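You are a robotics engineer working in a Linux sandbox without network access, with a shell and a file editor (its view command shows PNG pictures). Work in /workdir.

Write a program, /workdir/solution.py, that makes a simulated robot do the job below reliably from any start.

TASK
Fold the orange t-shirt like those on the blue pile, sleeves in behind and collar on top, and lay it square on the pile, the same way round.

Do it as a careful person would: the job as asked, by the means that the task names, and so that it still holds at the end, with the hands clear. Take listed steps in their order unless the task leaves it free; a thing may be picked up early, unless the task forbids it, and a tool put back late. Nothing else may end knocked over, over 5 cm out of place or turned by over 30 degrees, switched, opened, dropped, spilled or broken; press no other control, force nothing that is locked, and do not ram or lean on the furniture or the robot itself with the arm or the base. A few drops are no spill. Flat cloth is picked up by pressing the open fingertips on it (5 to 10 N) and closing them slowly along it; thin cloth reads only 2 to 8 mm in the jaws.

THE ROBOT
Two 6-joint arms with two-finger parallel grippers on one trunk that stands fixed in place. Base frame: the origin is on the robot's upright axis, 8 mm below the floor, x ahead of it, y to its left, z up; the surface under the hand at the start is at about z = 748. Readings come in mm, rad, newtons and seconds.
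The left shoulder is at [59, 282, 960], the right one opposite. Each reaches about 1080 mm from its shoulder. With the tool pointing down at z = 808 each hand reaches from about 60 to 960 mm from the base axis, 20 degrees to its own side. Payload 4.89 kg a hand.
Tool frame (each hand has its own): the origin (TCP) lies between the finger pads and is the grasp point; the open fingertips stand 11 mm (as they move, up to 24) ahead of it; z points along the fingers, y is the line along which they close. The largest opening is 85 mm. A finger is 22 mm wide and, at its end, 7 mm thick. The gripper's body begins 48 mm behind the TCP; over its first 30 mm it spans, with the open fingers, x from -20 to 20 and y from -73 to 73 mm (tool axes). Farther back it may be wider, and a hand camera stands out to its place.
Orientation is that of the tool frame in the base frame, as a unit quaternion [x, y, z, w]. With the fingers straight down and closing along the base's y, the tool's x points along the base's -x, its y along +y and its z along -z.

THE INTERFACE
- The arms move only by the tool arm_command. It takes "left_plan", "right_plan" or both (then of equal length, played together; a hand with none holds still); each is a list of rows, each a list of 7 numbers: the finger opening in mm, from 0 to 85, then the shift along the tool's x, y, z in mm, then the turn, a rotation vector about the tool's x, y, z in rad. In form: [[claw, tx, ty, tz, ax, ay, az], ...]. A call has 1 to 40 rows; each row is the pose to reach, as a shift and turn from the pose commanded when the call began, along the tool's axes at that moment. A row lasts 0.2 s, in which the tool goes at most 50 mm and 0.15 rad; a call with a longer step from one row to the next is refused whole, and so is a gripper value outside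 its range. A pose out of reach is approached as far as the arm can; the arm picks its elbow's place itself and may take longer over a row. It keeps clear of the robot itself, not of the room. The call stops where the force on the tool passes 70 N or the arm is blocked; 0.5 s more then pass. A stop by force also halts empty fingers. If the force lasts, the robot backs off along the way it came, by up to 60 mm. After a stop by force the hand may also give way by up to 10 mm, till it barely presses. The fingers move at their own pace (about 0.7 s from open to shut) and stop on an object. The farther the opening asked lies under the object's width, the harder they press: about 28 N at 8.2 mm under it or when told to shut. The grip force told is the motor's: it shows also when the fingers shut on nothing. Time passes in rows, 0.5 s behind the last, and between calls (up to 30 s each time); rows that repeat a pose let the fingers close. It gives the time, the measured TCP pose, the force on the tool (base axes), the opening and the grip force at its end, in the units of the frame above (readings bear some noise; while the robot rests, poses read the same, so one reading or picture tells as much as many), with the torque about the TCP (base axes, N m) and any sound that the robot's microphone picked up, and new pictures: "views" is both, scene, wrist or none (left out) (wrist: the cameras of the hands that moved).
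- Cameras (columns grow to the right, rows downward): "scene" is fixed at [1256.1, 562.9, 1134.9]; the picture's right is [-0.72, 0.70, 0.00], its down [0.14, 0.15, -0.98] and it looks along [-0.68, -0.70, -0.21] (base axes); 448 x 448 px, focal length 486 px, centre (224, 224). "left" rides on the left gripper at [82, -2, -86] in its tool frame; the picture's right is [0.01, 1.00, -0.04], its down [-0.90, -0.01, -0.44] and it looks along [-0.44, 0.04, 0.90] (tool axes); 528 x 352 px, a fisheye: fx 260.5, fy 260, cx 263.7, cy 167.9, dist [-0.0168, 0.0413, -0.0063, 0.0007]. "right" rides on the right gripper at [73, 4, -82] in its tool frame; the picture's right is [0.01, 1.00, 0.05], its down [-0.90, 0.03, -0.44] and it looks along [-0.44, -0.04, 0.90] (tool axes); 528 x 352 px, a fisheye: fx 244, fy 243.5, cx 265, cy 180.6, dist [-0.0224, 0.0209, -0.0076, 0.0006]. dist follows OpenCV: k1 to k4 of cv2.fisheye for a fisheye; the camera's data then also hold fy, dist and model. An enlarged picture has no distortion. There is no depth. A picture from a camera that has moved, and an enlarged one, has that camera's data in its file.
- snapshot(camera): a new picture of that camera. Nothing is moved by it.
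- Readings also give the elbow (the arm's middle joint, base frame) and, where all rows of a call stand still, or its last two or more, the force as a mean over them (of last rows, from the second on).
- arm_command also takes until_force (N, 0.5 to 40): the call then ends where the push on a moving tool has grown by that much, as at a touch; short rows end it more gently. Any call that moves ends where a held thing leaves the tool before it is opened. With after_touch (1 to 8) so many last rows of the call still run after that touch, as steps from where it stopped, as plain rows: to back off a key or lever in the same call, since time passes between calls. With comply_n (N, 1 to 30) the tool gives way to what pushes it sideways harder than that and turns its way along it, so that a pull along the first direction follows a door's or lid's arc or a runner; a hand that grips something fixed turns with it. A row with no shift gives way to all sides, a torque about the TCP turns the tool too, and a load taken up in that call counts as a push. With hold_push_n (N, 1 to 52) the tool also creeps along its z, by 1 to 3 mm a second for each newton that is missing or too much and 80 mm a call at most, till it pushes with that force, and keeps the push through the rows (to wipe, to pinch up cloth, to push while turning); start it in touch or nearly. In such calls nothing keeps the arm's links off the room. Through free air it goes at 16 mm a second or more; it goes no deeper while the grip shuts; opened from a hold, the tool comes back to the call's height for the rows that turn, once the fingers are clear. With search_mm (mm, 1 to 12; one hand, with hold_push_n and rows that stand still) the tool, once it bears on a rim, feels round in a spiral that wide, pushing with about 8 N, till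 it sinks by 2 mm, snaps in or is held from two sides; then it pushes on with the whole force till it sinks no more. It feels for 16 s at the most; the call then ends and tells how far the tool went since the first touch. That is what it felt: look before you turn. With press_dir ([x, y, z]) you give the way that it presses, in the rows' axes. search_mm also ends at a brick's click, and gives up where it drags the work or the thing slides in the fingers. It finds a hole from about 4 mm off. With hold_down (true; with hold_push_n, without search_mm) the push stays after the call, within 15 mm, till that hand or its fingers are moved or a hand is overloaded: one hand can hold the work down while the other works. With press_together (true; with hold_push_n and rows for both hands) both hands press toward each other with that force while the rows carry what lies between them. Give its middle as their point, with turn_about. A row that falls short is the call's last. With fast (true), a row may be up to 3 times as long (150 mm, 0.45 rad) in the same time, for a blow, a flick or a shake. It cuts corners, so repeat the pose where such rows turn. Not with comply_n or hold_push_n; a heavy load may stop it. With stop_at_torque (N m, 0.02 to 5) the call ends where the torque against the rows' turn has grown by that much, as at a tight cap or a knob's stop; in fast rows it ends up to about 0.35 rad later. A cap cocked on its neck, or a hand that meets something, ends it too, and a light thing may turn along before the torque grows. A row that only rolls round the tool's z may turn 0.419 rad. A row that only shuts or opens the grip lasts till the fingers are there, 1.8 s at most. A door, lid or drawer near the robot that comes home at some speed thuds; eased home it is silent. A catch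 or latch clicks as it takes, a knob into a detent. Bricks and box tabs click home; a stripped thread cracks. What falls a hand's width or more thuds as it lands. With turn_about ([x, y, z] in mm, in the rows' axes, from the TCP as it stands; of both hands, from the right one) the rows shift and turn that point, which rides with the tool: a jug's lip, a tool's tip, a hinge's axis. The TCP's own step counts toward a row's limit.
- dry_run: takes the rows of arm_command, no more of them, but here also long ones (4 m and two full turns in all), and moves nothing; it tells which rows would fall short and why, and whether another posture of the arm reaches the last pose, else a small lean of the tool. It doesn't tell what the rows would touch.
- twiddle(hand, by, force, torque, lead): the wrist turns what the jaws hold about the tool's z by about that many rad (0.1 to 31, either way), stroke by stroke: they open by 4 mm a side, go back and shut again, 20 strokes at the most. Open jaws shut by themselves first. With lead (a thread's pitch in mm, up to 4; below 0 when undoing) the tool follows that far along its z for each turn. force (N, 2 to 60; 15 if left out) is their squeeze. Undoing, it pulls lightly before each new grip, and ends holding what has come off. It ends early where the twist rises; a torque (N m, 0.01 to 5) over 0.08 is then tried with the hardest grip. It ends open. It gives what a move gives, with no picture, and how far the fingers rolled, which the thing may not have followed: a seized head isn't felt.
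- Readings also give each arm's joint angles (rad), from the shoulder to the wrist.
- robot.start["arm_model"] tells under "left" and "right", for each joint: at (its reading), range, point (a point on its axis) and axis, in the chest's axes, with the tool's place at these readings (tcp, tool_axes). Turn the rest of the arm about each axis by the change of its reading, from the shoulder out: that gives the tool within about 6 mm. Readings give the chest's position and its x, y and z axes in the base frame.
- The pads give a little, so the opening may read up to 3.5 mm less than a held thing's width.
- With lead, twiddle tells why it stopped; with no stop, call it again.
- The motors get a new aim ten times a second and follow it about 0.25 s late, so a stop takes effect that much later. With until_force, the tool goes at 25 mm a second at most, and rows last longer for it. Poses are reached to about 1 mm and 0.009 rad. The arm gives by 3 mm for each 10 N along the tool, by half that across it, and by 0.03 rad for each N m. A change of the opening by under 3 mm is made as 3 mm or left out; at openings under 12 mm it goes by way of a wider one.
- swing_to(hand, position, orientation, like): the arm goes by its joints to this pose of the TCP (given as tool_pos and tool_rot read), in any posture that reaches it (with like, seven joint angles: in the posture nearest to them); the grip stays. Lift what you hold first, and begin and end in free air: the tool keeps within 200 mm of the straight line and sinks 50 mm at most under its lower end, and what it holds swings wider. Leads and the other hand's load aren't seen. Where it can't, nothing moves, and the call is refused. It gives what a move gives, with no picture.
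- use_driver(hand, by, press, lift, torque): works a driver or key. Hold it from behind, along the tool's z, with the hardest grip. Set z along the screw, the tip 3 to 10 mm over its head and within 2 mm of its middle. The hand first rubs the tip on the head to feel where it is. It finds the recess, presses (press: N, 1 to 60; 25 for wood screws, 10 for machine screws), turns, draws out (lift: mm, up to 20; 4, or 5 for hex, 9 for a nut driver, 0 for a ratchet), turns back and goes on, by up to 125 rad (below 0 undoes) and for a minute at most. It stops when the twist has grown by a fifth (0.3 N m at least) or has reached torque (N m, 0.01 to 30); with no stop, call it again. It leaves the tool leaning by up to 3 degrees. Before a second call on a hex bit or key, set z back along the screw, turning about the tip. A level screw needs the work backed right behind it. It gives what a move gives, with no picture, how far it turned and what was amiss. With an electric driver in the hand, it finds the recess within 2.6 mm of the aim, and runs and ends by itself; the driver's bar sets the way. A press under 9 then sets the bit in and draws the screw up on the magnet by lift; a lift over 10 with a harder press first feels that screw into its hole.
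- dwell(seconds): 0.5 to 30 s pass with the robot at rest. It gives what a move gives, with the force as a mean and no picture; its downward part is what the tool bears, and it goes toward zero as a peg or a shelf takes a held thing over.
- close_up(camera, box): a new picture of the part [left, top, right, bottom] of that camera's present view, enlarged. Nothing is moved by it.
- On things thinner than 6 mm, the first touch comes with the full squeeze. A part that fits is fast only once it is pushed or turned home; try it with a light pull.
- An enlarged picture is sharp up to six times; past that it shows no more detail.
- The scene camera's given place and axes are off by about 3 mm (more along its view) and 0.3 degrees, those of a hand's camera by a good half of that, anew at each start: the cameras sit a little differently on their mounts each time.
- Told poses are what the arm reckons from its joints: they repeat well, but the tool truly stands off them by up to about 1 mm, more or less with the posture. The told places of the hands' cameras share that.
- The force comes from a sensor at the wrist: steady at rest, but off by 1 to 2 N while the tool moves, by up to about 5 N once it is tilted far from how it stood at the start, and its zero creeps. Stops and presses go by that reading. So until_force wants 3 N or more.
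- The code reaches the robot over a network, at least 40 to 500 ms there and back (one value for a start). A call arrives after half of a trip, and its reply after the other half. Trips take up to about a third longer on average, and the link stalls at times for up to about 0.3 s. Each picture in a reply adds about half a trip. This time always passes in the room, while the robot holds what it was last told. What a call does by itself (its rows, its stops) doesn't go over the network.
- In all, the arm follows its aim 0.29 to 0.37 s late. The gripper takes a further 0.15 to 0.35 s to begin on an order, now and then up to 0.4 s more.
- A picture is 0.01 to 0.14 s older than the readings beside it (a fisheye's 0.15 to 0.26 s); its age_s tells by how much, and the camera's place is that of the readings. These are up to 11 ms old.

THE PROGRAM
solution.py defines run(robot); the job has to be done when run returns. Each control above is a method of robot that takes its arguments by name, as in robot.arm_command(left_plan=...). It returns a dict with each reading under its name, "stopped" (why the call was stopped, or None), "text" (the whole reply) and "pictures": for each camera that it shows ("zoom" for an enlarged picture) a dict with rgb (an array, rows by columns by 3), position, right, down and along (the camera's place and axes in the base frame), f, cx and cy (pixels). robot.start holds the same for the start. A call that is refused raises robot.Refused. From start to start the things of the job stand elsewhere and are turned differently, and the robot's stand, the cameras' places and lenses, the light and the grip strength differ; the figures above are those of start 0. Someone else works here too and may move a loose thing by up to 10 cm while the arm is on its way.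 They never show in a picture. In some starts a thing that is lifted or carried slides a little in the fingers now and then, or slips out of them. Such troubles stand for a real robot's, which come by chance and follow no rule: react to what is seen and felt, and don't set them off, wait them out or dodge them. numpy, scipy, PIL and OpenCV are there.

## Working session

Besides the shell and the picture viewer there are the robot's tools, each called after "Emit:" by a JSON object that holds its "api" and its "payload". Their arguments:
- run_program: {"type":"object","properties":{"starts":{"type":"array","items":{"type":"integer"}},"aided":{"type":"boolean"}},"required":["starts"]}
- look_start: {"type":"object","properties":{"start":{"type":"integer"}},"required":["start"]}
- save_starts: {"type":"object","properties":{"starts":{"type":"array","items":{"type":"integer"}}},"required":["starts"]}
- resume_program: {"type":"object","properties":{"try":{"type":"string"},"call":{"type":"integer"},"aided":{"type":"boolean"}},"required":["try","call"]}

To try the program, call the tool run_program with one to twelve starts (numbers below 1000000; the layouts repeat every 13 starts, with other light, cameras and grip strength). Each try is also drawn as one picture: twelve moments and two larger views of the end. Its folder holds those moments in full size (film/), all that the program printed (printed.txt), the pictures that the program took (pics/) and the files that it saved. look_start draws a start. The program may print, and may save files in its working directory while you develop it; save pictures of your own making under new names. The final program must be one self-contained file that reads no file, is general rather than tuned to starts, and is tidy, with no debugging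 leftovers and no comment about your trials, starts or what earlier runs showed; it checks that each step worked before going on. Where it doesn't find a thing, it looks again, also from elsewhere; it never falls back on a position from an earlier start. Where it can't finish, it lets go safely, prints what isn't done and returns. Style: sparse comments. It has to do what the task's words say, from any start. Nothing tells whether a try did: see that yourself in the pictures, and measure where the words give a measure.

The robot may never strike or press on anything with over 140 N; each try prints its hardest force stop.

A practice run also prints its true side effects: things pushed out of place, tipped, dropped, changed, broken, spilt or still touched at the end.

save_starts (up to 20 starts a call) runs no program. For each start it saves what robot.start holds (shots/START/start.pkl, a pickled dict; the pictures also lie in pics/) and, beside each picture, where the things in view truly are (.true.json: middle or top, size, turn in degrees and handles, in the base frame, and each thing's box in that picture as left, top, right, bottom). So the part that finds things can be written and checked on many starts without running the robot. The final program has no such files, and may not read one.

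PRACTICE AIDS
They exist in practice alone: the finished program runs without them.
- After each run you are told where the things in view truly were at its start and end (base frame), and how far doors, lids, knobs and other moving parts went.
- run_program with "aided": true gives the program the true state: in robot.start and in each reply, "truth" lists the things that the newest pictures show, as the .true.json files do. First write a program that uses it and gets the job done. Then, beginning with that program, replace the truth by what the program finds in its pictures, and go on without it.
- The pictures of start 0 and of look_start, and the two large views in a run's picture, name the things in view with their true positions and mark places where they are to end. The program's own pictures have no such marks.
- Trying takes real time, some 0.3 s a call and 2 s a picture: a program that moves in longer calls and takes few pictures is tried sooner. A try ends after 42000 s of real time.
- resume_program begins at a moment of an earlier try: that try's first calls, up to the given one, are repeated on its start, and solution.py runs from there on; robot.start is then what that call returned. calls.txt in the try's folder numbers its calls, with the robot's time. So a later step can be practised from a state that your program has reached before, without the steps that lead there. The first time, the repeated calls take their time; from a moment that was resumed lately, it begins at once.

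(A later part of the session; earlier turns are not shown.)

```bash
cd /workdir; cat src/a_geo.py src/b_kin.py src/c_arms.py
```

```text
"""Spreads the crumpled orange t-shirt face down, folds it and lays it on the blue pile."""
import contextlib
import itertools
from collections import namedtuple

import cv2
import numpy as np
from scipy import ndimage
from scipy.spatial import cKDTree
from scipy.spatial.transform import Rotation as Rot

HANDS = ("left", "right")
OTHER = {"left": "right", "right": "left"}
SIDE = {"left": 1.0, "right": -1.0}
UP = np.array([0.0, 0.0, 1.0])


class Setback(Exception):
    """A step did not work; the job goes on from a fresh look."""


def norm(v):
    return np.linalg.norm(v, axis=-1)


def unit(v):
    v = np.asarray(v, float)
    return v / (norm(v)[..., None] + 1e-9)


def towards(angle):
    return np.stack([np.cos(angle), np.sin(angle)], -1)


def bearing(v):
    return np.arctan2(v[..., 1], v[..., 0])


def left_of(v):
    return np.stack([-v[..., 1], v[..., 0]], -1)


def wrap(angle, period=2 * np.pi):
    return (angle + period / 2) % period - period / 2


def turned(v, angle):
    return v * np.cos(angle) + left_of(v) * np.sin(angle)


def xyz(p, z):
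    p = np.asarray(p, float)
    return np.concatenate([p[..., :2], np.broadcast_to(z, p.shape[:-1])[..., None]], -1)


def project(pic, points):
    d = np.asarray(points, float) - pic["position"]
    x, y, z = d @ pic["right"], d @ pic["down"], d @ pic["along"]
    if pic.get("model") == "fisheye":
        r = np.hypot(x, y) + 1e-9
        t = np.arctan2(r, z)
        scale = t * np.polyval([*pic["dist"][::-1], 1.0], t * t) / r
    else:
        scale = 1 / np.maximum(z, 1e-3)
    return np.stack([pic["cx"] + pic["f"] * x * scale,
                     pic["cy"] + pic.get("fy", pic["f"]) * y * scale], -1)


# ---------------------------------------------------------------- arms

BASE = {h: np.array([60.0, 420.0 * SIDE[h], 960.0]) for h in HANDS}
UPPER_ARM, FOREARM, OFFSET, WRIST, TOOL, FINGER = 425.0, 392.0, 138.0, 100.0, 242.0, 23.5
# Balls round the fingers (3), camera, gripper (2), wrist (5), forearm (3), elbow (2), upper arm.
RADII = np.array([16, 24, 24, 26, 42, 44, 62, 64, 66, 56, 62, 50, 50, 50, 70, 83, 60.0])


def heading(hand, p):
    """The direction of the arm's plane when its wrist stands over p."""
    d = np.asarray(p, float)[..., :2] - BASE[hand][:2]
    return bearing(d) + SIDE[hand] * np.arcsin(np.minimum(1.0, OFFSET / norm(d)))


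def orient(yaw, lean):
    """Fingers down, the camera looking along yaw, then leaned so that they point toward lean."""
    lean = np.asarray(lean, float)
    return Rot.from_rotvec(xyz(-left_of(lean), 0.0)) * Rot.from_euler("z", yaw) * Rot.from_quat([0, 1, 0, 0])


def tip_to_tcp(axes):
    """From the place where the shut fingertips would touch a table to the TCP."""
    x, y, z = axes[..., 0], axes[..., 1], axes[..., 2]
    corner = xyz(8.0 * x * np.tanh(x[..., 2:] / 0.2), 11.0 * abs(x[..., 2]) + 4.0 * abs(y[..., 2]))
    return corner - FINGER * z


def arm_shape(hand, tcp, axes):
    """The balls' middles, and by how many mm the pose lies outside the arm's easy range."""
    x, y, z = axes[..., 0], axes[..., 1], axes[..., 2]
    wrist = tcp - TOOL * z
    angle = heading(hand, wrist)
    ahead, across = xyz(towards(angle), 0.0), xyz(left_of(towards(angle)), 0.0)
    bend = np.cross(z, across)
    knuckle = wrist - WRIST * unit(bend)
    out = SIDE[hand] * across
    shoulder = BASE[hand] - OFFSET * out
    span = knuckle - shoulder
    length, forward = norm(span), (span * ahead).sum(-1)
    rise = np.arctan2(span[..., 2], forward) + np.arccos(
        np.clip((UPPER_ARM ** 2 + length ** 2 - FOREARM ** 2) / (2 * UPPER_ARM * length), -1, 1))
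    elbow = shoulder + UPPER_ARM * (np.cos(rise)[..., None] * ahead + np.sin(rise)[..., None] * UP)
    a, b = knuckle + 127 * out, elbow + 130 * out
    balls = np.stack([tcp + 7 * z, tcp - 45 * z + 30 * y, tcp - 45 * z - 30 * y, tcp + 84 * x - 96 * z,
                      tcp - 90 * z, tcp - 160 * z, wrist, knuckle, knuckle - 20 * unit(bend), (knuckle + a) / 2, a,
                      *(a + k * (b - a) for k in (0.25, 0.5, 0.75)), b, elbow, (elbow + shoulder) / 2], -2)
    roll = np.arctan2((x * across).sum(-1), (y * across).sum(-1))
    excess = [length - 806, 300 - length, 170 - forward, 200 * (0.45 - norm(bend)), 100 * (abs(roll) - 2.85)]
    return balls, np.maximum(excess, 0).sum(0)


Aim = namedtuple("Aim", "tip yaw claw lean dip", defaults=(None,) * 5)
LEANS = np.array(list(itertools.product((-0.2, 0, 0.14, 0.27, 0.39, 0.5, 0.6, 0.7, 0.9, 1.15),
                                        (-0.45, -0.2, 0, 0.2, 0.45))))
PINCH_LEANS = np.array(list(itertools.product(np.linspace(-0.72, 0.72, 13), (-0.07, 0, 0.07, 0.14))))


class Arms:
    """Moves the fingertips in the bench's frame and picks leans that keep the arms clear.

    A leg maps a hand to its Aim; it may also give "step" (mm a row) or "rows" (at least so many).
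    An Aim with a dip is a pinch: its jaws roll only as far as that lean, which lowers the outer finger.
    """

    def __init__(self, robot, bench):
        self.robot, self.bench, self.reply = robot, bench, robot.start
        self.claw = {h: float(np.clip(self.opening(h), 0, 85)) for h in HANDS}
        self.sent = {h: self.measured(h) for h in HANDS}
        self.bias, self.margin, self.knocks = dict.fromkeys(HANDS, 0.0), -5.0, 0

    def opening(self, hand):
        return self.reply[hand + "_opening"]

    def holds(self, hand):
        return self.claw[hand] == 0 and self.opening(hand) > 1.0

    def force(self, hand):
        return np.array(self.reply[hand + "_ft_force"], float)

    def measured(self, hand):
        return np.array(self.reply[hand + "_tool_pos"], float), Rot.from_quat(self.reply[hand + "_tool_rot"])

    def now(self, hand):
        tcp, rot = self.sent[hand]
        axes = rot.as_matrix()
        lean = unit(axes[:2, 2]) * np.arccos(np.clip(-axes[2, 2], -1, 1))
        tip = tcp - tip_to_tcp(axes) - self.bias[hand] * UP
        ahead = heading(hand, tip)
        yaw = ahead + wrap(-(orient(ahead, lean).inv() * rot).as_rotvec()[2])
        return Aim(self.bench.local(tip), yaw - self.bench.angle, self.claw[hand], turned(lean, -self.bench.angle))

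    def pose(self, hand, tip, yaw, lean):
        rot = orient(yaw + self.bench.angle, turned(np.asarray(lean, float), self.bench.angle))
        return self.bench.world(tip) + self.bias[hand] * UP + tip_to_tcp(rot.as_matrix()), rot

    def ahead(self, hand, p):
        return heading(hand, self.bench.world(xyz(p, 0.0))) - self.bench.angle

    def spare(self, hand, p):
        """How much farther than p the hand could reach on the bench."""
        return 1045.0 - norm((self.bench.world(xyz(p, 0.0)) - BASE[hand])[..., :2])

    def shape(self, hand, tip, yaw, lean):
        tcp, rot = self.pose(hand, tip, yaw, lean)
        balls, excess = arm_shape(hand, tcp, rot.as_matrix())
        balls = self.bench.local(balls)
        return balls, excess + self.bench.intrusion(balls[..., 1:, :], RADII[1:])

    def postures(self, hand, aim):
        """The leans that serve the aim, each with the arm's balls, its fault and its effort."""
        effort = 0.0
        if aim.lean is not None:
            lean = np.array([aim.lean], float)
        elif aim.dip is None:
            lean = turned(LEANS, self.ahead(hand, aim.tip))
        else:
            roll = aim.dip @ left_of(towards(aim.yaw))
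            lean = turned(PINCH_LEANS * [1, np.copysign(1, roll)] + [0, roll], aim.yaw)
            effort = 60 * PINCH_LEANS[:, 1] ** 2
        return lean, *self.shape(hand, aim.tip, aim.yaw, lean), effort + norm(lean) ** 2 * (1.0 if aim.tip[2] < 70 else 0.3)

    def cost(self, hand, aim):
        _, _, fault, effort = self.postures(hand, aim)
        return (2.0 * fault + effort).min()

    def waypoints(self, legs, at):
        points = []
        for leg in legs:
            goal = {}
            for h in HANDS:
                aim = leg.get(h, Aim())
                goal[h] = Aim(*(a if b is None else b for a, b in zip(at[h][:3], aim)), *aim[3:])
            apart = np.linspace(*(aims["left"].tip - aims["right"].tip for aims in (at, goal)), 20)
            count = int(np.ceil(max(1, norm(apart[-1] - apart[0]) / max(45, 0.8 * norm(apart).min()),
                                    *(norm(goal[h].tip - at[h].tip) / 135 for h in HANDS),
                                    *(abs(goal[h].yaw - at[h].yaw) / 0.7 for h in HANDS))))
            for k in np.arange(1, count + 1) / count:
                points.append({**leg, **{h: Aim(at[h].tip + k * (goal[h].tip - at[h].tip),
                                                at[h].yaw + k * (goal[h].yaw - at[h].yaw), goal[h].claw,
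                                                goal[h].lean if k == 1 else None, goal[h].dip) for h in HANDS}})
            at = points[-1]
        return points

    def plan(self, legs, start=None):
        """The waypoints with their leans, the worst fault (mm) that remains on the way, and its cost."""
        start = start or {h: self.now(h) for h in HANDS}
        points = self.waypoints(legs, start)
        before, leans = start, [[np.array([start[h].lean], float) for h in HANDS]]
        total, steps, faults = np.zeros((1, 1)), [], []
        for point in points:
            options, balls, excess, effort, change = [], [], [], [], []
            for h, earlier in zip(HANDS, leans[-1]):
                lean, shape, fault, strain = self.postures(h, point[h])
                way = norm(point[h].tip - before[h].tip) + 0.3 * norm(point[OTHER[h]].tip - before[OTHER[h]].tip)
                options.append(lean)
                balls.append(shape.reshape(-1, 3).astype(np.float32))
                excess.append(fault)
                effort.append(strain)
                change.append(norm(earlier[:, None] - lean) ** 2 * 150 / (way + 3))
            overlap = self.margin - self.gaps(*balls)
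            fault = excess[0][:, None] + excess[1] + np.maximum(overlap, 0)
            first = total[:, None, :] + change[0][:, :, None]
            second = first.min(0)[:, :, None] + change[1][None]
            total = second.min(1) + effort[0][:, None] + effort[1] + 2.0 * fault + 0.015 * np.maximum(overlap + 20, 0)
            steps.append((first.argmin(0), second.argmin(1)))
            faults.append(fault)
            leans.append(options)
            before = point
        i, j = np.unravel_index(total.argmin(), total.shape)
        worst = 0.0
        for point, options, fault, (first, second) in list(zip(points, leans[1:], faults, steps))[::-1]:
            worst = max(worst, fault[i, j])
            for h, lean in zip(HANDS, (options[0][i], options[1][j])):
                point[h] = point[h]._replace(lean=lean)
            j = second[i, j]
            i = first[i, j]
        return [start] + points, worst, total.min()

    @staticmethod
    def gaps(a, b):
        """The least room between the arms, for each posture of the one and of the other."""
        n = len(RADII)
        apart = np.sqrt(np.maximum((a * a).sum(1)[:, None] + (b * b).sum(1) - 2 * a @ b.T, 0))
        gap = (apart.reshape(len(a), -1, n) - RADII.astype(np.float32)).min(2)
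        return (gap.reshape(-1, n, gap.shape[1]) - RADII[:, None]).min(1)

    def easiest(self, ways):
        """Of several lists of legs, the one that suits the arms best, or None if none is clear."""
        scored = [(cost, legs) for legs in ways for _, fault, cost in [self.plan(legs)] if fault < 6]
        return min(scored, key=lambda item: item[0])[1] if scored else None

    def rest(self, hand):
        """A place where an idle hand is out of the other's way."""
        for x, y in ((420, 470), (420, 400), (420, 330), (480, 280)):
            tip = xyz(self.bench.local(np.array([x, y * SIDE[hand], 0.0])), 330.0)
            if self.shape(hand, tip, self.ahead(hand, tip), [0.0, 0.0])[1] == 0:
                break
        return Aim(tip, self.ahead(hand, tip))

    def rows(self, points, step):
        rows = []
        for index, (a, b) in enumerate(zip(points, points[1:])):
            gap = min(self.gaps(*(self.shape(h, e[h].tip, e[h].yaw, e[h].lean)[0] for h in HANDS)).min() for e in (a, b))
            count, ways = b.get("rows", 1), []
            for h in HANDS:
                (p, r), (q, s) = (self.pose(h, e[h].tip, e[h].yaw, e[h].lean) for e in (a, b))
                ways.append(norm(q - p))
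                count = max(count, norm(b[h].tip - a[h].tip) / b.get("step", step), (r.inv() * s).magnitude() / 0.135)
            # A row is cut short where one arm steps into the room that the other is just leaving.
            count = max(count, max(ways) / 46.5, min(ways) / max(gap - self.margin, 12))
            count = int(np.ceil(count - 1e-6))
            for k in np.arange(1, count + 1) / count:
                poses = {h: self.pose(h, *(a[h][i] + k * (b[h][i] - a[h][i]) for i in (0, 1, 3))) for h in HANDS}
                rows.append({"after": index, **{h: (*poses[h], b[h].claw) for h in HANDS}})
        return rows

    def move(self, *legs, then=(), step=45.0, tolerance=12.0, **options):
        """Goes along the legs, leaning so that those of then can follow. False if a touch or a lost grip ends it."""
        points, fault, _ = self.plan([*legs, *({**leg, "later": True} for leg in then)])
        if fault > tolerance:
            raise Setback(f"the arms have no clear way, by {fault:.0f} mm")
        rows = self.rows([point for point in points if "later" not in point], step)
        for _ in range(len(rows) // 40 + 5):
            holding = [h for h in HANDS if self.holds(h)]
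            why = self.send(rows[:40], options)
            played = np.argmin([sum(norm(row[h][0] - self.sent[h][0]) for h in HANDS) for row in rows[:40]]) if why else 40
            rows = rows[played:]
            if not rows:
                return True
            if not why or ("left the tool" in why and all(self.holds(h) for h in holding)):
                continue
            if "left the tool" in why or "as much as was asked" in why:
                return False
            if "out of reach" not in why:
                self.back_off(points[rows[0]["after"]::-1])
            break
        raise Setback(why)

    def back_off(self, points):
        """After a knock, goes back by the waypoints that were passed."""
        self.knocks += 1
        points = [{h: point[h]._replace(claw=self.claw[h]) for h in HANDS} for point in points]
        self.send(self.rows([{h: self.now(h) for h in HANDS}, *points], 30.0)[:40], {})

    def send(self, rows, options):
        """Plays the rows and tells what stopped them, if anything."""
        plans = {}
        for h in HANDS:
            origin, back = self.sent[h][0], self.sent[h][1].inv()
            plan = np.array([[c, *back.apply(p - origin), *(back * r).as_rotvec()] for p, r, c in (row[h] for row in rows)])
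            if np.abs(plan - [self.claw[h], 0, 0, 0, 0, 0, 0]).max() > 1e-3 or (h == "right" and not plans):
                plans[h + "_plan"] = plan.tolist()
        self.reply = self.robot.arm_command(**plans, **options)
        why, text = self.reply["stopped"], self.reply["text"]
        if not why and "out of reach" in text and max(norm(rows[-1][h][0] - self.measured(h)[0]) for h in HANDS) > 7:
            why = "a pose is out of reach"
        if why and "the other arm" in text:
            self.margin += 7.0
        for h in HANDS:
            (p, r, claw), (q, s) = rows[-1][h], self.measured(h)
            if why:
                self.sent[h] = (q, s)
                shut = 0 in (self.claw[h], *(row[h][2] for row in rows)) and self.opening(h) < 14
                self.claw[h] = 0.0 if shut else float(np.clip(self.opening(h), 0, 85))
            else:
                pull = 0.5 if h + "_plan" in plans and self.bench.local(q)[2] > 60 and not self.holds(h) else 0.0
                self.sent[h] = (p + pull * (q - p), r * Rot.from_rotvec(pull * (r.inv() * s).as_rotvec()))
                self.claw[h] = claw
        return why
```

```bash
cd /workdir; cat src/d_see.py src/e_shirt.py
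```

```text
# ---------------------------------------------------------------- seeing

class Grid:
    """A raster over the bench: rows run away from the front edge (u), columns to the left (v)."""

    def __init__(self, low, high, cell):
        self.low, self.cell = np.array(low, float), cell
        self.points = np.stack(np.meshgrid(*(np.arange(a, b, cell) for a, b in zip(low, high)), indexing="ij"), -1)
        self.shape = self.points.shape[:2]

    def sample(self, image, points, order=1):
        index = (np.asarray(points)[..., :2] - self.low) / self.cell
        values = ndimage.map_coordinates(image, index.reshape(-1, 2).T, order=order, mode="nearest")
        return values.reshape(index.shape[:-1])

    def depth(self, mask):
        """The distance inside the mask's outline, negative outside."""
        inside, outside = (cv2.distanceTransform(m.astype(np.uint8), cv2.DIST_L2, 5) for m in (mask, ~mask))
        return (np.minimum(inside, 1e3) - np.minimum(outside, 1e3)) * self.cell

    def outline(self, mask):
        """Points round the mask, 3 mm apart, counterclockwise."""
        loops = cv2.findContours(mask.astype(np.uint8), cv2.RETR_EXTERNAL, cv2.CHAIN_APPROX_NONE)[0]
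        loop = max(loops, key=cv2.contourArea)[:, 0, ::-1] * self.cell + self.low
        return resample(ndimage.gaussian_filter1d(loop, 1.5, axis=0, mode="wrap"), 3.0)


def resample(loop, spacing):
    if (left_of(loop) * np.roll(loop, -1, 0)).sum() < 0:
        loop = loop[::-1]
    loop = np.vstack([loop, loop[:1]])
    way = np.r_[0, np.cumsum(norm(np.diff(loop, axis=0)))]
    at = np.linspace(0, way[-1], max(8, int(way[-1] / spacing)), endpoint=False)
    return np.stack([np.interp(at, way, c) for c in loop.T], -1)


def blur(image, sigma):
    return cv2.GaussianBlur(image.astype(np.float32), (0, 0), sigma)


def warmth(rgb):
    return (rgb[..., 0] - rgb[..., 2]) / (rgb[..., 0] + rgb[..., 2] + 12.0)


def largest(mask):
    labels, count = ndimage.label(mask)
    if not count:
        return mask
    return ndimage.binary_fill_holes(labels == 1 + np.bincount(labels.ravel())[1:].argmax())


def patch(tint, seen, cell, share):
    """The largest patch whose tint stands out from the bench's."""
    ground = np.median(tint[seen])
    level = blur(np.where(seen, tint, ground), 22 / cell)
    core = largest(level > (ground + 2 * level.max()) / 3)
    away = ndimage.distance_transform_edt(~core) * cell
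    around = seen & (away < 90) & (tint < (ground + level.max()) / 2)
    if level.max() < ground + 0.1 or not around.any():
        return np.zeros_like(seen)
    ground = np.median(tint[around])
    mask = seen & (tint > ground + share * (np.median(tint[core]) - ground))
    mask = ndimage.binary_opening(mask, iterations=2)
    return largest(ndimage.binary_propagation(core & mask, mask=mask))


class Bench:
    """The bench's frame (u from its front edge inward, v to the left, height over it) and what stands on it."""

    def __init__(self):
        self.origin, self.angle = np.array([0.0, 0.0, 748.0]), 0.0
        self.grid = Grid((-200, -760), (640, 760), 2.0)
        self.clutter = np.zeros(self.grid.shape, bool)
        self.pile = self.end = None
        self.skyline = {}
        self.room, self.lane, self.lane_width = None, 0.0, 0.0

    def world(self, p):
        p = np.asarray(p, float)
        return xyz(turned(p[..., :2], self.angle), p[..., 2]) + self.origin

    def local(self, p):
        p = p - self.origin
        return xyz(turned(p[..., :2], -self.angle), p[..., 2])

    def from_above(self, pic, grid, height):
        """The picture laid on a level plane, and where the hand's own fingers leave that plane in view."""
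        points = self.world(xyz(grid.points, height))
        px = project(pic, points).astype(np.float32)
        rows, columns = pic["rgb"].shape[:2]
        ray = points - pic["position"]
        seen = ((px > 1) & (px < [columns - 2, rows - 2])).all(-1) & (unit(ray) @ pic["along"] > 0.5)
        eye, ray = (pic["position"] - pic["tcp"]) @ pic["axes"], ray @ pic["axes"]
        _, y, z = np.moveaxis(eye + ray * (13 - eye[0]) / np.minimum(ray[..., :1], -1e-3), -1, 0)
        seen &= (z > 27 - pic["opening"] / 9) | (abs(y) > pic["opening"] / 2 + 20 + np.maximum(-5 - z, 0))
        return cv2.remap(pic["rgb"], px[..., 0], px[..., 1], cv2.INTER_LINEAR).astype(np.float32), seen

    def map_obstacles(self):
        grid = self.grid
        labels, count = ndimage.label(self.clutter)
        tall = np.r_[0, np.minimum(np.sqrt(np.bincount(labels.ravel())[1:]) * grid.cell * 0.8, 100)][labels]
        tall[self.pile.inside(grid.points) > -5] = self.pile.height
        self.room = -grid.depth(tall > 0)
        u, v = grid.points[:, 0, 0], grid.points[0, :, 1]
        free = np.where(abs(v) < 130, self.room[(u > 0) & (u < 420)].min(0), -1e3)
        self.lane, self.lane_width = v[free.argmax()], max(2 * free.max(), 300.0)
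        for radius in np.unique(RADII):
            disc = cv2.getStructuringElement(cv2.MORPH_ELLIPSE, (int(0.8 * radius) | 1,) * 2)
            self.skyline[radius] = cv2.dilate(tall.astype(np.uint8), disc)

    def intrusion(self, balls, radii):
        """How deep the balls reach into the bench, the things on it, or the space beyond the pile."""
        u, v, z = np.moveaxis(balls, -1, 0)
        floor = np.zeros_like(z)
        if self.skyline:
            floor = np.stack([self.grid.sample(self.skyline[r], balls[..., k, :], 0) for k, r in enumerate(radii)], -1)
        depth = np.minimum(floor + 10.0 + radii - z, u + radii + 10)
        if self.end:
            aside, before = np.sign(self.end) * (self.end - v), -55 - u
            apart = np.where((aside > 0) & (before > 0), np.hypot(aside, before), np.maximum(aside, before))
            depth = np.maximum(depth, radii - apart)
        return np.maximum(depth.max(-1), 0)


def find_edge(views, grid):
    """The bench's front edge, a long line between warm floor and grey top: its normal's angle and offset."""
    spots, slopes = [], []
    for rgb, seen in views:
        slope = -np.stack(np.gradient(blur(warmth(rgb), 1.5)), -1)
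        size, way = norm(slope), unit(slope) * grid.cell
        crest = (size > 0.012) & ndimage.binary_erosion(seen, iterations=6)
        for k in (1, -1):
            crest &= size >= grid.sample(size, grid.points + k * way)
        spots.append(grid.points[crest])
        slopes.append(unit(slope[crest]))
    spots, slopes = np.vstack(spots), np.vstack(slopes)
    best = (0, 0.0, 0.0)
    for angle in np.arange(-1.2, 1.2, 0.01):
        votes, bins = np.histogram(spots[slopes @ towards(angle) > 0.95] @ towards(angle), np.arange(-100, 1100, 4))
        votes = np.convolve(votes, [1, 1, 1], "same")
        best = max(best, (votes.max(), angle, bins[votes.argmax()] + 2.0))
    votes, angle, offset = best
    if votes * grid.cell < 400:
        return None
    for band in (12, 7):
        line = spots[(abs(spots @ towards(angle) - offset) < band) & (slopes @ towards(angle) > 0.9)]
        angle += wrap(bearing(np.linalg.eigh(np.cov(line.T))[1][:, 0]) - angle, np.pi)
        offset = line.mean(0) @ towards(angle)
    return angle, offset


def find_clutter(rgb, region, cell):
    light = np.log(blur(rgb, 1.2) + 30)
    sharp = np.sqrt(sum(g ** 2 for g in np.gradient(light, axis=(0, 1)))).max(-1)
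    mask = ndimage.binary_fill_holes(ndimage.binary_closing((sharp > 0.05) & region, iterations=3))
    labels, _ = ndimage.label(mask)
    return mask & (np.bincount(labels.ravel())[labels] * cell ** 2 > 700)


class Oblong(namedtuple("Oblong", "middle angle size height")):
    """A folded shirt: angle points to its collar, size is (length, width)."""

    def own(self, points):
        return turned(points - self.middle, -self.angle)

    def place(self, points):
        return turned(np.asarray(points, float), self.angle) + self.middle

    def inside(self, points):
        return (self.size / 2 - abs(self.own(points))).min(-1)


def fit_oblong(outline, height):
    """Squares up on the straight sides; the collar is the end with the notch."""
    sides = unit(np.roll(outline, -6, 0) - np.roll(outline, 6, 0))
    angle = np.angle(np.exp(4j * bearing(sides)).sum()) / 4
    for _ in range(3):
        off = wrap(bearing(sides) - angle, np.pi / 2)
        angle += off[abs(off) < max(0.15, np.median(abs(off)))].mean()

    def notch(a):
        p = turned(outline, -a)
        p = p - (p.max(0) + p.min(0)) / 2
        return p[:, 0].max() - p[(p[:, 0] > 0) & (abs(p[:, 1]) < 20), 0].mean()

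    angle = wrap(max(angle + np.arange(4) * np.pi / 2, key=notch))
    p = turned(outline, -angle)
    return Oblong(turned((p.max(0) + p.min(0)) / 2, angle), angle, np.ptp(p, axis=0), height)


# ---------------------------------------------------------------- the shirt

# Half the outline of a flat t-shirt: (toward the collar, to the side) from between the collar's tips.
LENGTH, BODY = 438.0, 158.0
PROFILE = np.array([(-13, 0), (-12, 30), (0, 49), (-46, 135), (-112, 235), (-188, 197), (-176, BODY), (-LENGTH, BODY)])
PATTERN = resample(np.vstack([PROFILE, PROFILE[:0:-1] * [1, -1]]), 3.0)
HEM, WAIST, NECK = PATTERN[:, 0] < 2 - LENGTH, PATTERN[:, 0] < -240, PATTERN[:, 0] > -14
SHOULDERS = (PATTERN[:, 0] > -60) & (abs(PATTERN[:, 1]) > 55)
TRUNK = np.array([(a, b) for a in np.linspace(25 - LENGTH, -65, 12) for b in (-132, -66, 0, 66, 132)])


def normals(loop, reach=3):
    return -left_of(unit(np.roll(loop, -reach, 0) - np.roll(loop, reach, 0)))


def filled(grid, loop):
    corners = np.round((loop - grid.low) / grid.cell)[:, ::-1].astype(np.int32)
    return cv2.fillPoly(np.zeros(grid.shape, np.uint8), [corners], 1) > 0


def cloth_mask(rgb, seen):
    """The orange patch in a raster of 1 mm, with its washed-out highlights."""
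    tint = blur(warmth(rgb), 1.2)
    core = patch(tint, seen, 1.0, 0.5)
    away = ndimage.distance_transform_edt(~core)
    bare = seen & (away > 14)
    if not core.any() or not bare.any():
        return core
    usual = np.median(tint[bare & (away < 60)])
    bare &= abs(tint - usual) < 0.12
    red, _, blue = np.moveaxis(blur(rgb, 1.2), -1, 0)
    possible = seen & (away < 120) & (blue < max(blue.max(), 245) - 6)
    washed = possible & (red > 249) & (tint > 1.3 * max(usual, 0) + 0.012)
    for reach in (70, 45, 25):
        ground = (blur(tint * bare, reach) + 1e-3 * usual) / (blur(bare, reach) + 1e-3)
        bare &= tint < ground + 0.025
    tint = (tint - ground) * possible
    mask = (tint > np.maximum(0.06, 0.45 * ndimage.maximum_filter(tint, 11))) & (away < 40)
    glare = ndimage.binary_erosion(tint > 0.04, iterations=2) & (red > min(np.median(red[core]), 225))
    glare = ndimage.binary_dilation(ndimage.binary_opening(glare & ~core, iterations=3), iterations=2)
    washed = ndimage.binary_opening(washed, iterations=5)
    mask = ndimage.binary_opening(ndimage.binary_closing(mask | core | glare | washed, iterations=4), iterations=2)
    return largest(blur(ndimage.binary_propagation(core, mask=mask), 2) > 0.5)


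class Frame(namedtuple("Frame", "origin angle")):
    def own(self, points):
        return turned(points - self.origin, -self.angle)

    def place(self, points):
        return turned(np.asarray(points, float), self.angle) + self.origin


class Sight:
    """The shirt's silhouette on the bench."""

    def __init__(self, grid, mask, views=()):
        self.grid, self.mask, self.views, self.depth = grid, mask, views, grid.depth(mask)
        self.outline = grid.outline(mask)
        self.normals = normals(self.outline)
        self.cut = self.outline[:, 0] < 11
        self.tree = cKDTree(np.c_[self.outline, 22 * self.normals][~self.cut])
        self.cloth = grid.points[::8, ::8][mask[::8, ::8]]
        self.middle, self.area = self.cloth.mean(0), mask.sum() * grid.cell ** 2

    def inside(self, points):
        return self.grid.sample(self.depth, points)

    def snap(self, point, inset):
        """The nearest place that lies so far inside the outline."""
        ring = self.grid.points[abs(self.depth - min(inset, self.depth.max())) < 0.8]
        return ring[norm(ring - point).argmin()]

    def nearest(self, frame, points, facing):
        """For points of a pattern, how far the like-facing outline is, and where."""
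        apart, index = self.tree.query(np.c_[frame.place(points), 22 * turned(facing, frame.angle)])
        return apart, self.tree.data[index, :2]

    def align(self, frame, points, facing):
        for slack in (20, 14, 10, 8, 7, 7):
            apart, seen = self.nearest(frame, points, facing)
            placed, way = frame.place(points), turned(facing, frame.angle)
            pivot = placed.mean(0)
            terms = np.c_[way, (left_of(placed - pivot) * way).sum(1) / 100]
            weighted = terms.T / (1 + (apart / slack) ** 2) ** 2
            du, dv, turn = np.linalg.solve(weighted @ terms + np.eye(3), weighted @ ((seen - placed) * way).sum(1))
            frame = Frame(pivot + [du, dv] + turned(frame.origin - pivot, turn / 100), wrap(frame.angle + turn / 100))
        return frame

    def fit(self, pattern, leeway=np.pi):
        """Where the pattern shares the most outline with the silhouette, its collar about toward the robot."""
        facing, sheet = normals(pattern), Grid((-700, -500), (300, 500), 5.0)
        beyond = -sheet.depth(filled(sheet, pattern))
        seen, seen_facing = self.outline[~self.cut][::3], self.normals[~self.cut][::3]
        guesses = []
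        for angle in np.pi + np.arange(-leeway, leeway, 0.105):
            i, j = np.nonzero(seen_facing @ turned(facing[::3], angle).T > 0.95)
            origins = seen[i] - turned(pattern[::3], angle)[j]
            votes, us, vs = np.histogram2d(*origins.T, bins=[np.arange(c - 700, c + 700, 10) for c in self.middle])
            votes = blur(votes, 1.0)
            for k, m in np.argwhere((votes == ndimage.maximum_filter(votes, 7)) & (votes > 0.7 * votes.max())):
                guesses.append((votes[k, m], us[k] + 5, vs[m] + 5, angle))

        def merit(frame):
            shared = 3 * np.exp(-(self.nearest(frame, pattern, facing)[0] / 10) ** 2).sum()
            return shared - self.area * np.clip(sheet.sample(beyond, frame.own(self.cloth)) / 20, 0, 1).mean() / 60

        frames = [self.align(Frame(np.array([u, v]), angle), pattern[::2], facing[::2])
                  for _, u, v, angle in sorted(guesses)[-40:]]
        return max(frames, key=merit)

    def match(self, frame, part=slice(None)):
        """The share of that part of the flat shirt's outline which the silhouette follows."""
        points, facing = PATTERN[part], normals(PATTERN)[part]
        return np.mean(self.nearest(self.align(frame, points, facing), points, facing)[0] < 12)

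    def extent(self, frame, start, way):
        """How far the cloth reaches along a line in the frame."""
        steps = np.arange(300.0)
        return np.argmax(self.inside(frame.place(np.array(start) + steps[:, None] * np.array(way))) < 0) - 0.5

    def edges(self, frame, stations):
        """How far the cloth reaches to either side of the frame's axis at these places along it."""
        return {side: np.array([self.extent(frame, (a, 0), (0, side)) for a in stations]) for side in (1, -1)}

    def hem(self, frame):
        """The middle of the hem's edge, in the frame."""
        a = 90 - LENGTH - np.median([self.extent(frame, (90 - LENGTH, b), (-1, 0)) for b in range(-60, 61, 20)])
        edges = self.edges(frame, a + np.array([30, 45, 60]))
        return np.array([a, np.median(edges[1] - edges[-1]) / 2])

    def spine(self, half, sides):
        """The frame that runs from the hem to the collar of a shirt whose sides are folded in to that half width."""
        beyond = np.max([-half + 0 * PATTERN[:, 1], *(side * PATTERN[:, 1] - half for side in sides)], 0)
        frame = self.fit(resample(PATTERN[beyond < 0], 3.0), 1.0)
        top = ~WAIST & (beyond < -8)
        collar = self.align(frame, PATTERN[top], normals(PATTERN)[top]).place([-15, 0])
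        hem = self.hem(frame)
        if len(sides) == 1:
            hem[1] = sides[0] * (np.median(self.edges(frame, hem[0] + np.array([30, 60, 90]))[sides[0]]) - half)
        along = unit(collar - frame.place(hem))
        return Frame(collar + 15 * along, bearing(along))

    def neckline(self, frame):
        """How plainly a front neckline shows below the collar: the step in brightness that runs all round it."""
        fan = towards(np.pi + np.linspace(-1.25, 1.25, 36))[:, None] * np.arange(14.0, 70.0)[:, None]
        points = frame.place(fan + [-30, 0])
        steps = []
        for rgb, _ in self.views:
            light = blur(np.log(self.grid.sample(rgb[..., 1], points) + 10), 1.0)
            rise = (light[:, 4:] - light[:, :-4]) * (self.inside(points) > 5)[:, 4:]
            steps.append(np.percentile(abs(rise).max(1), 30))
        return np.mean(steps)

    def oblong(self, angle):
        """The rectangle round the folded shirt, whose collar points about along the angle."""
        angle += wrap(fit_oblong(self.outline, 0.0).angle - angle, np.pi / 2)
        p = turned(self.outline, -angle)
        return Oblong(turned((p.max(0) + p.min(0)) / 2, angle), angle, np.ptp(p, axis=0), 0.0)

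    def flaws(self, pile, change=(0.0, 0.0)):
        """What keeps the folded shirt from being like those on the pile, and by how many mm, once its size has changed."""
        packet = self.oblong(pile.angle)
        outline, facing = packet.own(self.outline), turned(self.normals, -packet.angle)
        neck = PATTERN[NECK], normals(PATTERN)[NECK]
        collar = min((self.align(Frame(packet.place([packet.size[0] / 2, b]), packet.angle), *neck) for b in range(-40, 41, 10)),
                     key=lambda frame: self.nearest(frame, *neck)[0].mean())
        jut = max((outline @ way).max() - np.median((outline @ way)[facing @ way > 0.7]) for way in ((0, 1), (0, -1), (-1, 0)))
        excess = packet.size + change - pile.size
        checks = {"it is too small": -excess.min() - 15, "it is too large": excess.max() - 25,
                  "it is not square": 200 * (0.82 - self.area / packet.size.prod()), "something sticks out": jut - 15,
                  "its collar is off the middle": abs(packet.own(collar.origin)[1]) - 22}
        return {flaw: by for flaw, by in checks.items() if by > 0}

    def tips(self):
        """The two ends of the silhouette, the one farther from the bench's edge first."""
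        apart = norm(self.outline[:, None] - self.outline)
        ends = self.outline[list(np.unravel_index(apart.argmax(), apart.shape))]
        return ends[np.argsort(-ends[:, 0])]
```

```bash
cd /workdir; cat src/f_eyes.py; cat mk.sh fin.sh st.sh mv.sh; ls dev
```

```text
class Eyes:
    def __init__(self, robot, arms, bench):
        self.robot, self.arms, self.bench = robot, arms, bench
        self.posts, self.blue = {}, None

    def picture(self, hand, wide=None, points=None):
        """A hand camera's picture or, given its wide one, an enlargement that holds the points."""
        if wide is None:
            pic = self.robot.snapshot(camera=hand)["pictures"][hand]
        else:
            px = project(wide, self.bench.world(points))
            frame = np.array(wide["rgb"].shape[1::-1])
            half = np.clip(np.ptp(px, axis=0).max() / 2 + 10, 30, frame.min() / 2)
            middle = np.clip((px.max(0) + px.min(0)) / 2, half, frame - half)
            box = [int(round(c)) for c in (*(middle - half), *(middle + half))]
            pic = self.robot.close_up(camera=hand, box=box)["pictures"]["zoom"]
        tcp, rot = self.arms.measured(hand)
        return {**pic, "tcp": tcp, "axes": rot.as_matrix(), "opening": self.arms.opening(hand)}

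    def post(self, hand, wish, far):
        """The reachable place nearest to the wish from which the camera sees the bench as far as u = far."""
        shifts = np.array(list(itertools.product(range(-360, 121, 30), range(-300, 301, 50), [0])), float)
        for tip in wish + shifts[np.argsort(norm(shifts))]:
            pitch = 0.0
            for _ in range(4):
                eye = tip[[0, 2]] + turned(np.array([-80.0, 108.0]), pitch)
                pitch = max(0.0, np.arctan2(far - eye[0], eye[1]) - 0.53)
            if self.arms.shape(hand, tip, 0.0, [pitch, 0.0])[1] == 0:
                return Aim(tip, 0.0, 85.0, np.array([pitch, 0.0]))
        raise Setback("there is no place to look from")

    def overview(self, grid):
        pics = [self.picture(h) for h in HANDS]
        return pics, [self.bench.from_above(pic, grid, 0.0) for pic in pics]

    def patches(self, views, sign):
        """The orange (sign 1) or blue (sign -1) patch in each view."""
        grid = self.bench.grid
        top = (grid.points[..., 0] > 8) & (grid.points[..., 0] < 560)
        return [patch(sign * blur(warmth(rgb), 1), seen & top, grid.cell, 0.3 - 0.1 * sign) for rgb, seen in views]

    def common(self, masks):
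        both = np.all(masks, 0)
        mask = both if both.sum() * self.bench.grid.cell ** 2 > 8000 else max(masks, key=np.sum)
        return mask if mask.sum() * self.bench.grid.cell ** 2 > 8000 else None

    def find_bench(self):
        arms, bench, grid = self.arms, self.bench, self.bench.grid
        floor = Grid((250, -700), (1150, 700), 2.5)
        arms.move({h: Aim(xyz(arms.now(h).tip, max(arms.now(h).tip[2], 330.0))) for h in HANDS}, tolerance=40)
        for x, pitch, yaw in ((500, 0.25, 0.0), (440, 0.1, 0.4), (520, 0.4, -0.4)):
            bench.origin, bench.angle = np.array([0.0, 0.0, bench.origin[2]]), 0.0
            arms.move({h: Aim(np.array([x, 160 * SIDE[h], 540.0]), yaw, 85.0, pitch * towards(yaw)) for h in HANDS},
                      tolerance=40)
            pics, views = self.overview(floor)
            edge = find_edge(views, floor)
            if edge is None:
                continue
            bench.origin, bench.angle = xyz(edge[1] * towards(edge[0]), bench.origin[2]), edge[0]
            views = [bench.from_above(pic, grid, 25.0) for pic in pics]
            shirt, pile = (self.common(self.patches(views, sign)) for sign in (1, -1))
            if shirt is not None and pile is not None:
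                break
        else:
            raise Setback("the bench with the orange shirt and the blue pile is not to be seen")
        shift = np.array([0.0, grid.points[shirt][:, 1].mean()])
        bench.origin = bench.world(xyz(shift, 0.0))
        bench.pile = fit_oblong(grid.outline(pile) - shift, 55.0)
        bench.end = bench.pile.middle[1] + 243 * np.sign(bench.pile.middle[1])
        self.posts = {h: self.post(h, np.array([40.0, 150 * SIDE[h], 530.0]), 560) for h in HANDS}
        self.feel_bench(self.scan()[1])
        arms.move(self.posts)
        edge = find_edge(self.overview(grid)[1], grid)
        if edge and abs(edge[1]) < 40:
            bench.origin, bench.angle = bench.world(xyz(edge[1] * towards(edge[0]), 0.0)), bench.angle + edge[0]
        self.look_at_pile()
        self.feel_pile()
        self.look_at_pile()

    def feel(self, hand, spot, high, low):
        arms, yaw = self.arms, self.arms.ahead(hand, spot)
        arms.move({hand: Aim(xyz(spot, high + 90), yaw, 0.0), OTHER[hand]: arms.rest(OTHER[hand])},
                  {hand: Aim(xyz(spot, high))})
        if arms.move({hand: Aim(xyz(spot, low), lean=arms.now(hand).lean)}, step=2.5, tolerance=60, until_force=3.0):
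            raise Setback("nothing was felt under the hand")
        height = arms.now(hand).tip[2]
        arms.move({hand: Aim(xyz(spot, high + 110))})
        return height

    def feel_bench(self, shirt):
        arms, bench, grid = self.arms, self.bench, self.bench.grid
        bare = np.minimum.reduce([bench.room - 20, -grid.depth(shirt), 1.5 * grid.points[..., 0]])
        heights = {}
        for h in HANDS:
            merit = np.minimum(bare, 70) + 0.3 * np.minimum(arms.spare(h, grid.points), 140) - 0.05 * norm(grid.points)
            heights[h] = self.feel(h, grid.points.reshape(-1, 2)[merit.argmax()], 35.0, -50.0)
        mean = np.mean(list(heights.values()))
        bench.origin = bench.origin + mean * UP
        arms.bias = {h: heights[h] - mean for h in HANDS}
        self.posts = {h: self.post(h, np.array([40.0, 150 * SIDE[h], 530.0]), 560) for h in HANDS}

    def pile_hand(self):
        return max(HANDS, key=lambda h: self.arms.spare(h, self.bench.pile.place([90, 0])))

    def feel_pile(self):
        bench = self.bench
        bench.pile = bench.pile._replace(height=self.feel(self.pile_hand(), bench.pile.middle, 110.0, 5.0))

    def scan(self):
        """Looks from both posts, brings the map of the bench up to date and finds the orange patch."""
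        bench, grid = self.bench, self.bench.grid
        self.arms.move(self.posts, tolerance=25)
        pics, views = self.overview(grid)
        oranges, blues = self.patches(views, 1), self.patches(views, -1)
        if self.common(oranges) is None:
            raise Setback("the orange shirt is not to be seen on the bench")
        clear = (grid.depth(np.any(oranges + blues, 0)) < -22) & (grid.points[..., 0] > 14)
        clear &= ndimage.binary_erosion(views[0][1] & views[1][1], iterations=5)
        found = [find_clutter(rgb, clear, grid.cell) for rgb, _ in views]
        bench.clutter = np.where(clear, ndimage.binary_opening(np.all(found, 0), iterations=6), bench.clutter)
        bench.map_obstacles()
        return pics, np.any(oranges, 0)

    def look(self, height=5.0):
        bench = self.bench
        pics, rough = self.scan()
        rim = bench.grid.outline(bench.grid.depth(rough) > -70)
        grid = Grid((-10, rim[:, 1].mean() - 400), (610, rim[:, 1].mean() + 400), 1.0)
        self.robot.dwell(seconds=2.5)  # lets the exposure follow
        return self.silhouette(grid, [bench.from_above(self.picture(h, wide, xyz(rim, 0.0)), grid, height)
                                      for h, wide in zip(HANDS, pics)])

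    def glance(self, middle):
        """What the cameras see of the cloth round that place from where the hands are at work."""
        grid = Grid(middle - 190, middle + 190, 1.0)
        self.robot.dwell(seconds=2.0)
        return self.silhouette(grid, [self.bench.from_above(self.picture(h), grid, 6.0) for h in HANDS])

    @staticmethod
    def silhouette(grid, views):
        depth = 0.0
        for rgb, seen in views:
            mask = cloth_mask(rgb, seen & (grid.points[..., 0] > 6))
            blinded = ~mask & (blur(rgb.min(-1), 2) > 243)
            depth = depth + seen * np.where(blinded, 0.15, 1.0) * np.clip(grid.depth(mask), -30, 30)
        mask = largest(depth > 0)
        if mask.sum() < 8000:
            raise Setback("the orange shirt is not to be seen")
        return Sight(grid, mask, views)

    def view_pile(self, lift):
        pile, hand = self.bench.pile, self.pile_hand()
        self.arms.move({hand: self.post(hand, xyz(pile.middle + [10, 0], 400.0), pile.middle[0] + 230),
                        OTHER[hand]: self.arms.rest(OTHER[hand])})
        grid = Grid(pile.middle - 260, pile.middle + 260, 1.0)
        self.robot.dwell(seconds=1.5)
        return grid, *self.bench.from_above(self.picture(hand), grid, pile.height + lift)

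    def look_on_pile(self):
        """The shirt on the pile, and whether the pile has left its place below it."""
        grid, rgb, seen = self.view_pile(18.0)
        sight = self.silhouette(grid, [(rgb, seen)])
        blue = seen & (blur(warmth(rgb), 2) < self.blue) & (grid.points[..., 0] > 0)
        return sight, largest(blue & (self.bench.pile.inside(grid.points) < -28)).sum() > 1500

    def look_at_pile(self):
        bench = self.bench
        for _ in range(3):
            grid, rgb, seen = self.view_pile(-5.0)
            mask = patch(-blur(warmth(rgb), 1), seen & (grid.points[..., 0] > 0), grid.cell, 0.5)
            if mask.sum() < 8000:
                raise Setback("the blue pile is not to be seen")
            self.blue = np.percentile(blur(warmth(rgb), 2)[mask], 90)
            before, bench.pile = bench.pile, fit_oblong(grid.outline(mask), bench.pile.height)
            bench.map_obstacles()
            if norm(bench.pile.middle - before.middle) < 35:
                break
#!/bin/bash
# usage: mk.sh dev/tX.py  -> solution.py with dev hooks
cd /workdir
cat src/*.py dev/hooks.py "$@" > solution.py
echo -e "\nrun = guarded(run)" >> solution.py
python3 -m py_compile solution.py && rm -rf __pycache__ && wc -l solution.py
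#!/bin/bash
cd /workdir
cat src/*.py | grep -v '^ *mark(\|^ *final(' > solution.py
python3 -m py_compile solution.py && rm -rf __pycache__ && wc -l solution.py
#!/bin/bash
# st.sh RUN : one line per look
/workdir/lg.sh $1 | cut -c1-150 | awk '!/^PEEK/' | sed 's/lane.*//; s/MARK //; s/area [0-9]* //; s/open 0//; s/=0\././g' | tr '\n' '|' | sed 's/|LOOK /\n/g'; echo
#!/bin/bash
# mv.sh RUN 'start pattern' n : compact log lines after a pattern
grep "$2" -A$3 /workdir/runs/$1/log.txt | head -$(($3+1)) | sed -E 's/real=[0-9]* //; s/ e=[0-9.]*//g; s/ F=\[[^]]*\]//g; s/, /,/g; s/([0-9]{2,})\.[0-9]\b/\1/g; s/\.0\b//g; s/\b0\././g; s/^ *//; s/area [0-9]* //' | cut -c1-150
base.py
cal.py
creases.py
creases2.py
e1.py
e10.py
e2.py
e3.py
e4.py
e5.py
e6.py
e7.py
e8.py
e9.py
ed.py
ends.py
flats.py
flaws.py
force.py
g2.py
g3.py
g4.py
glances.py
halves.py
hooks.py
ideal.py
lib.py
looks.py
maps.py
maskreg.py
mont.py
necks.py
onpile.py
p.py
pinches.py
policy.py
pulls.py
seq.py
sh.py
show.py
sidegrips.py
sides.py
stacks.py
stereo.py
strips.py
t1.py
t10.py
t2.py
t3.py
t4.py
t5.py
t6.py
t7.py
t8.py
t9.py
top.py
wides.py
x.py
```

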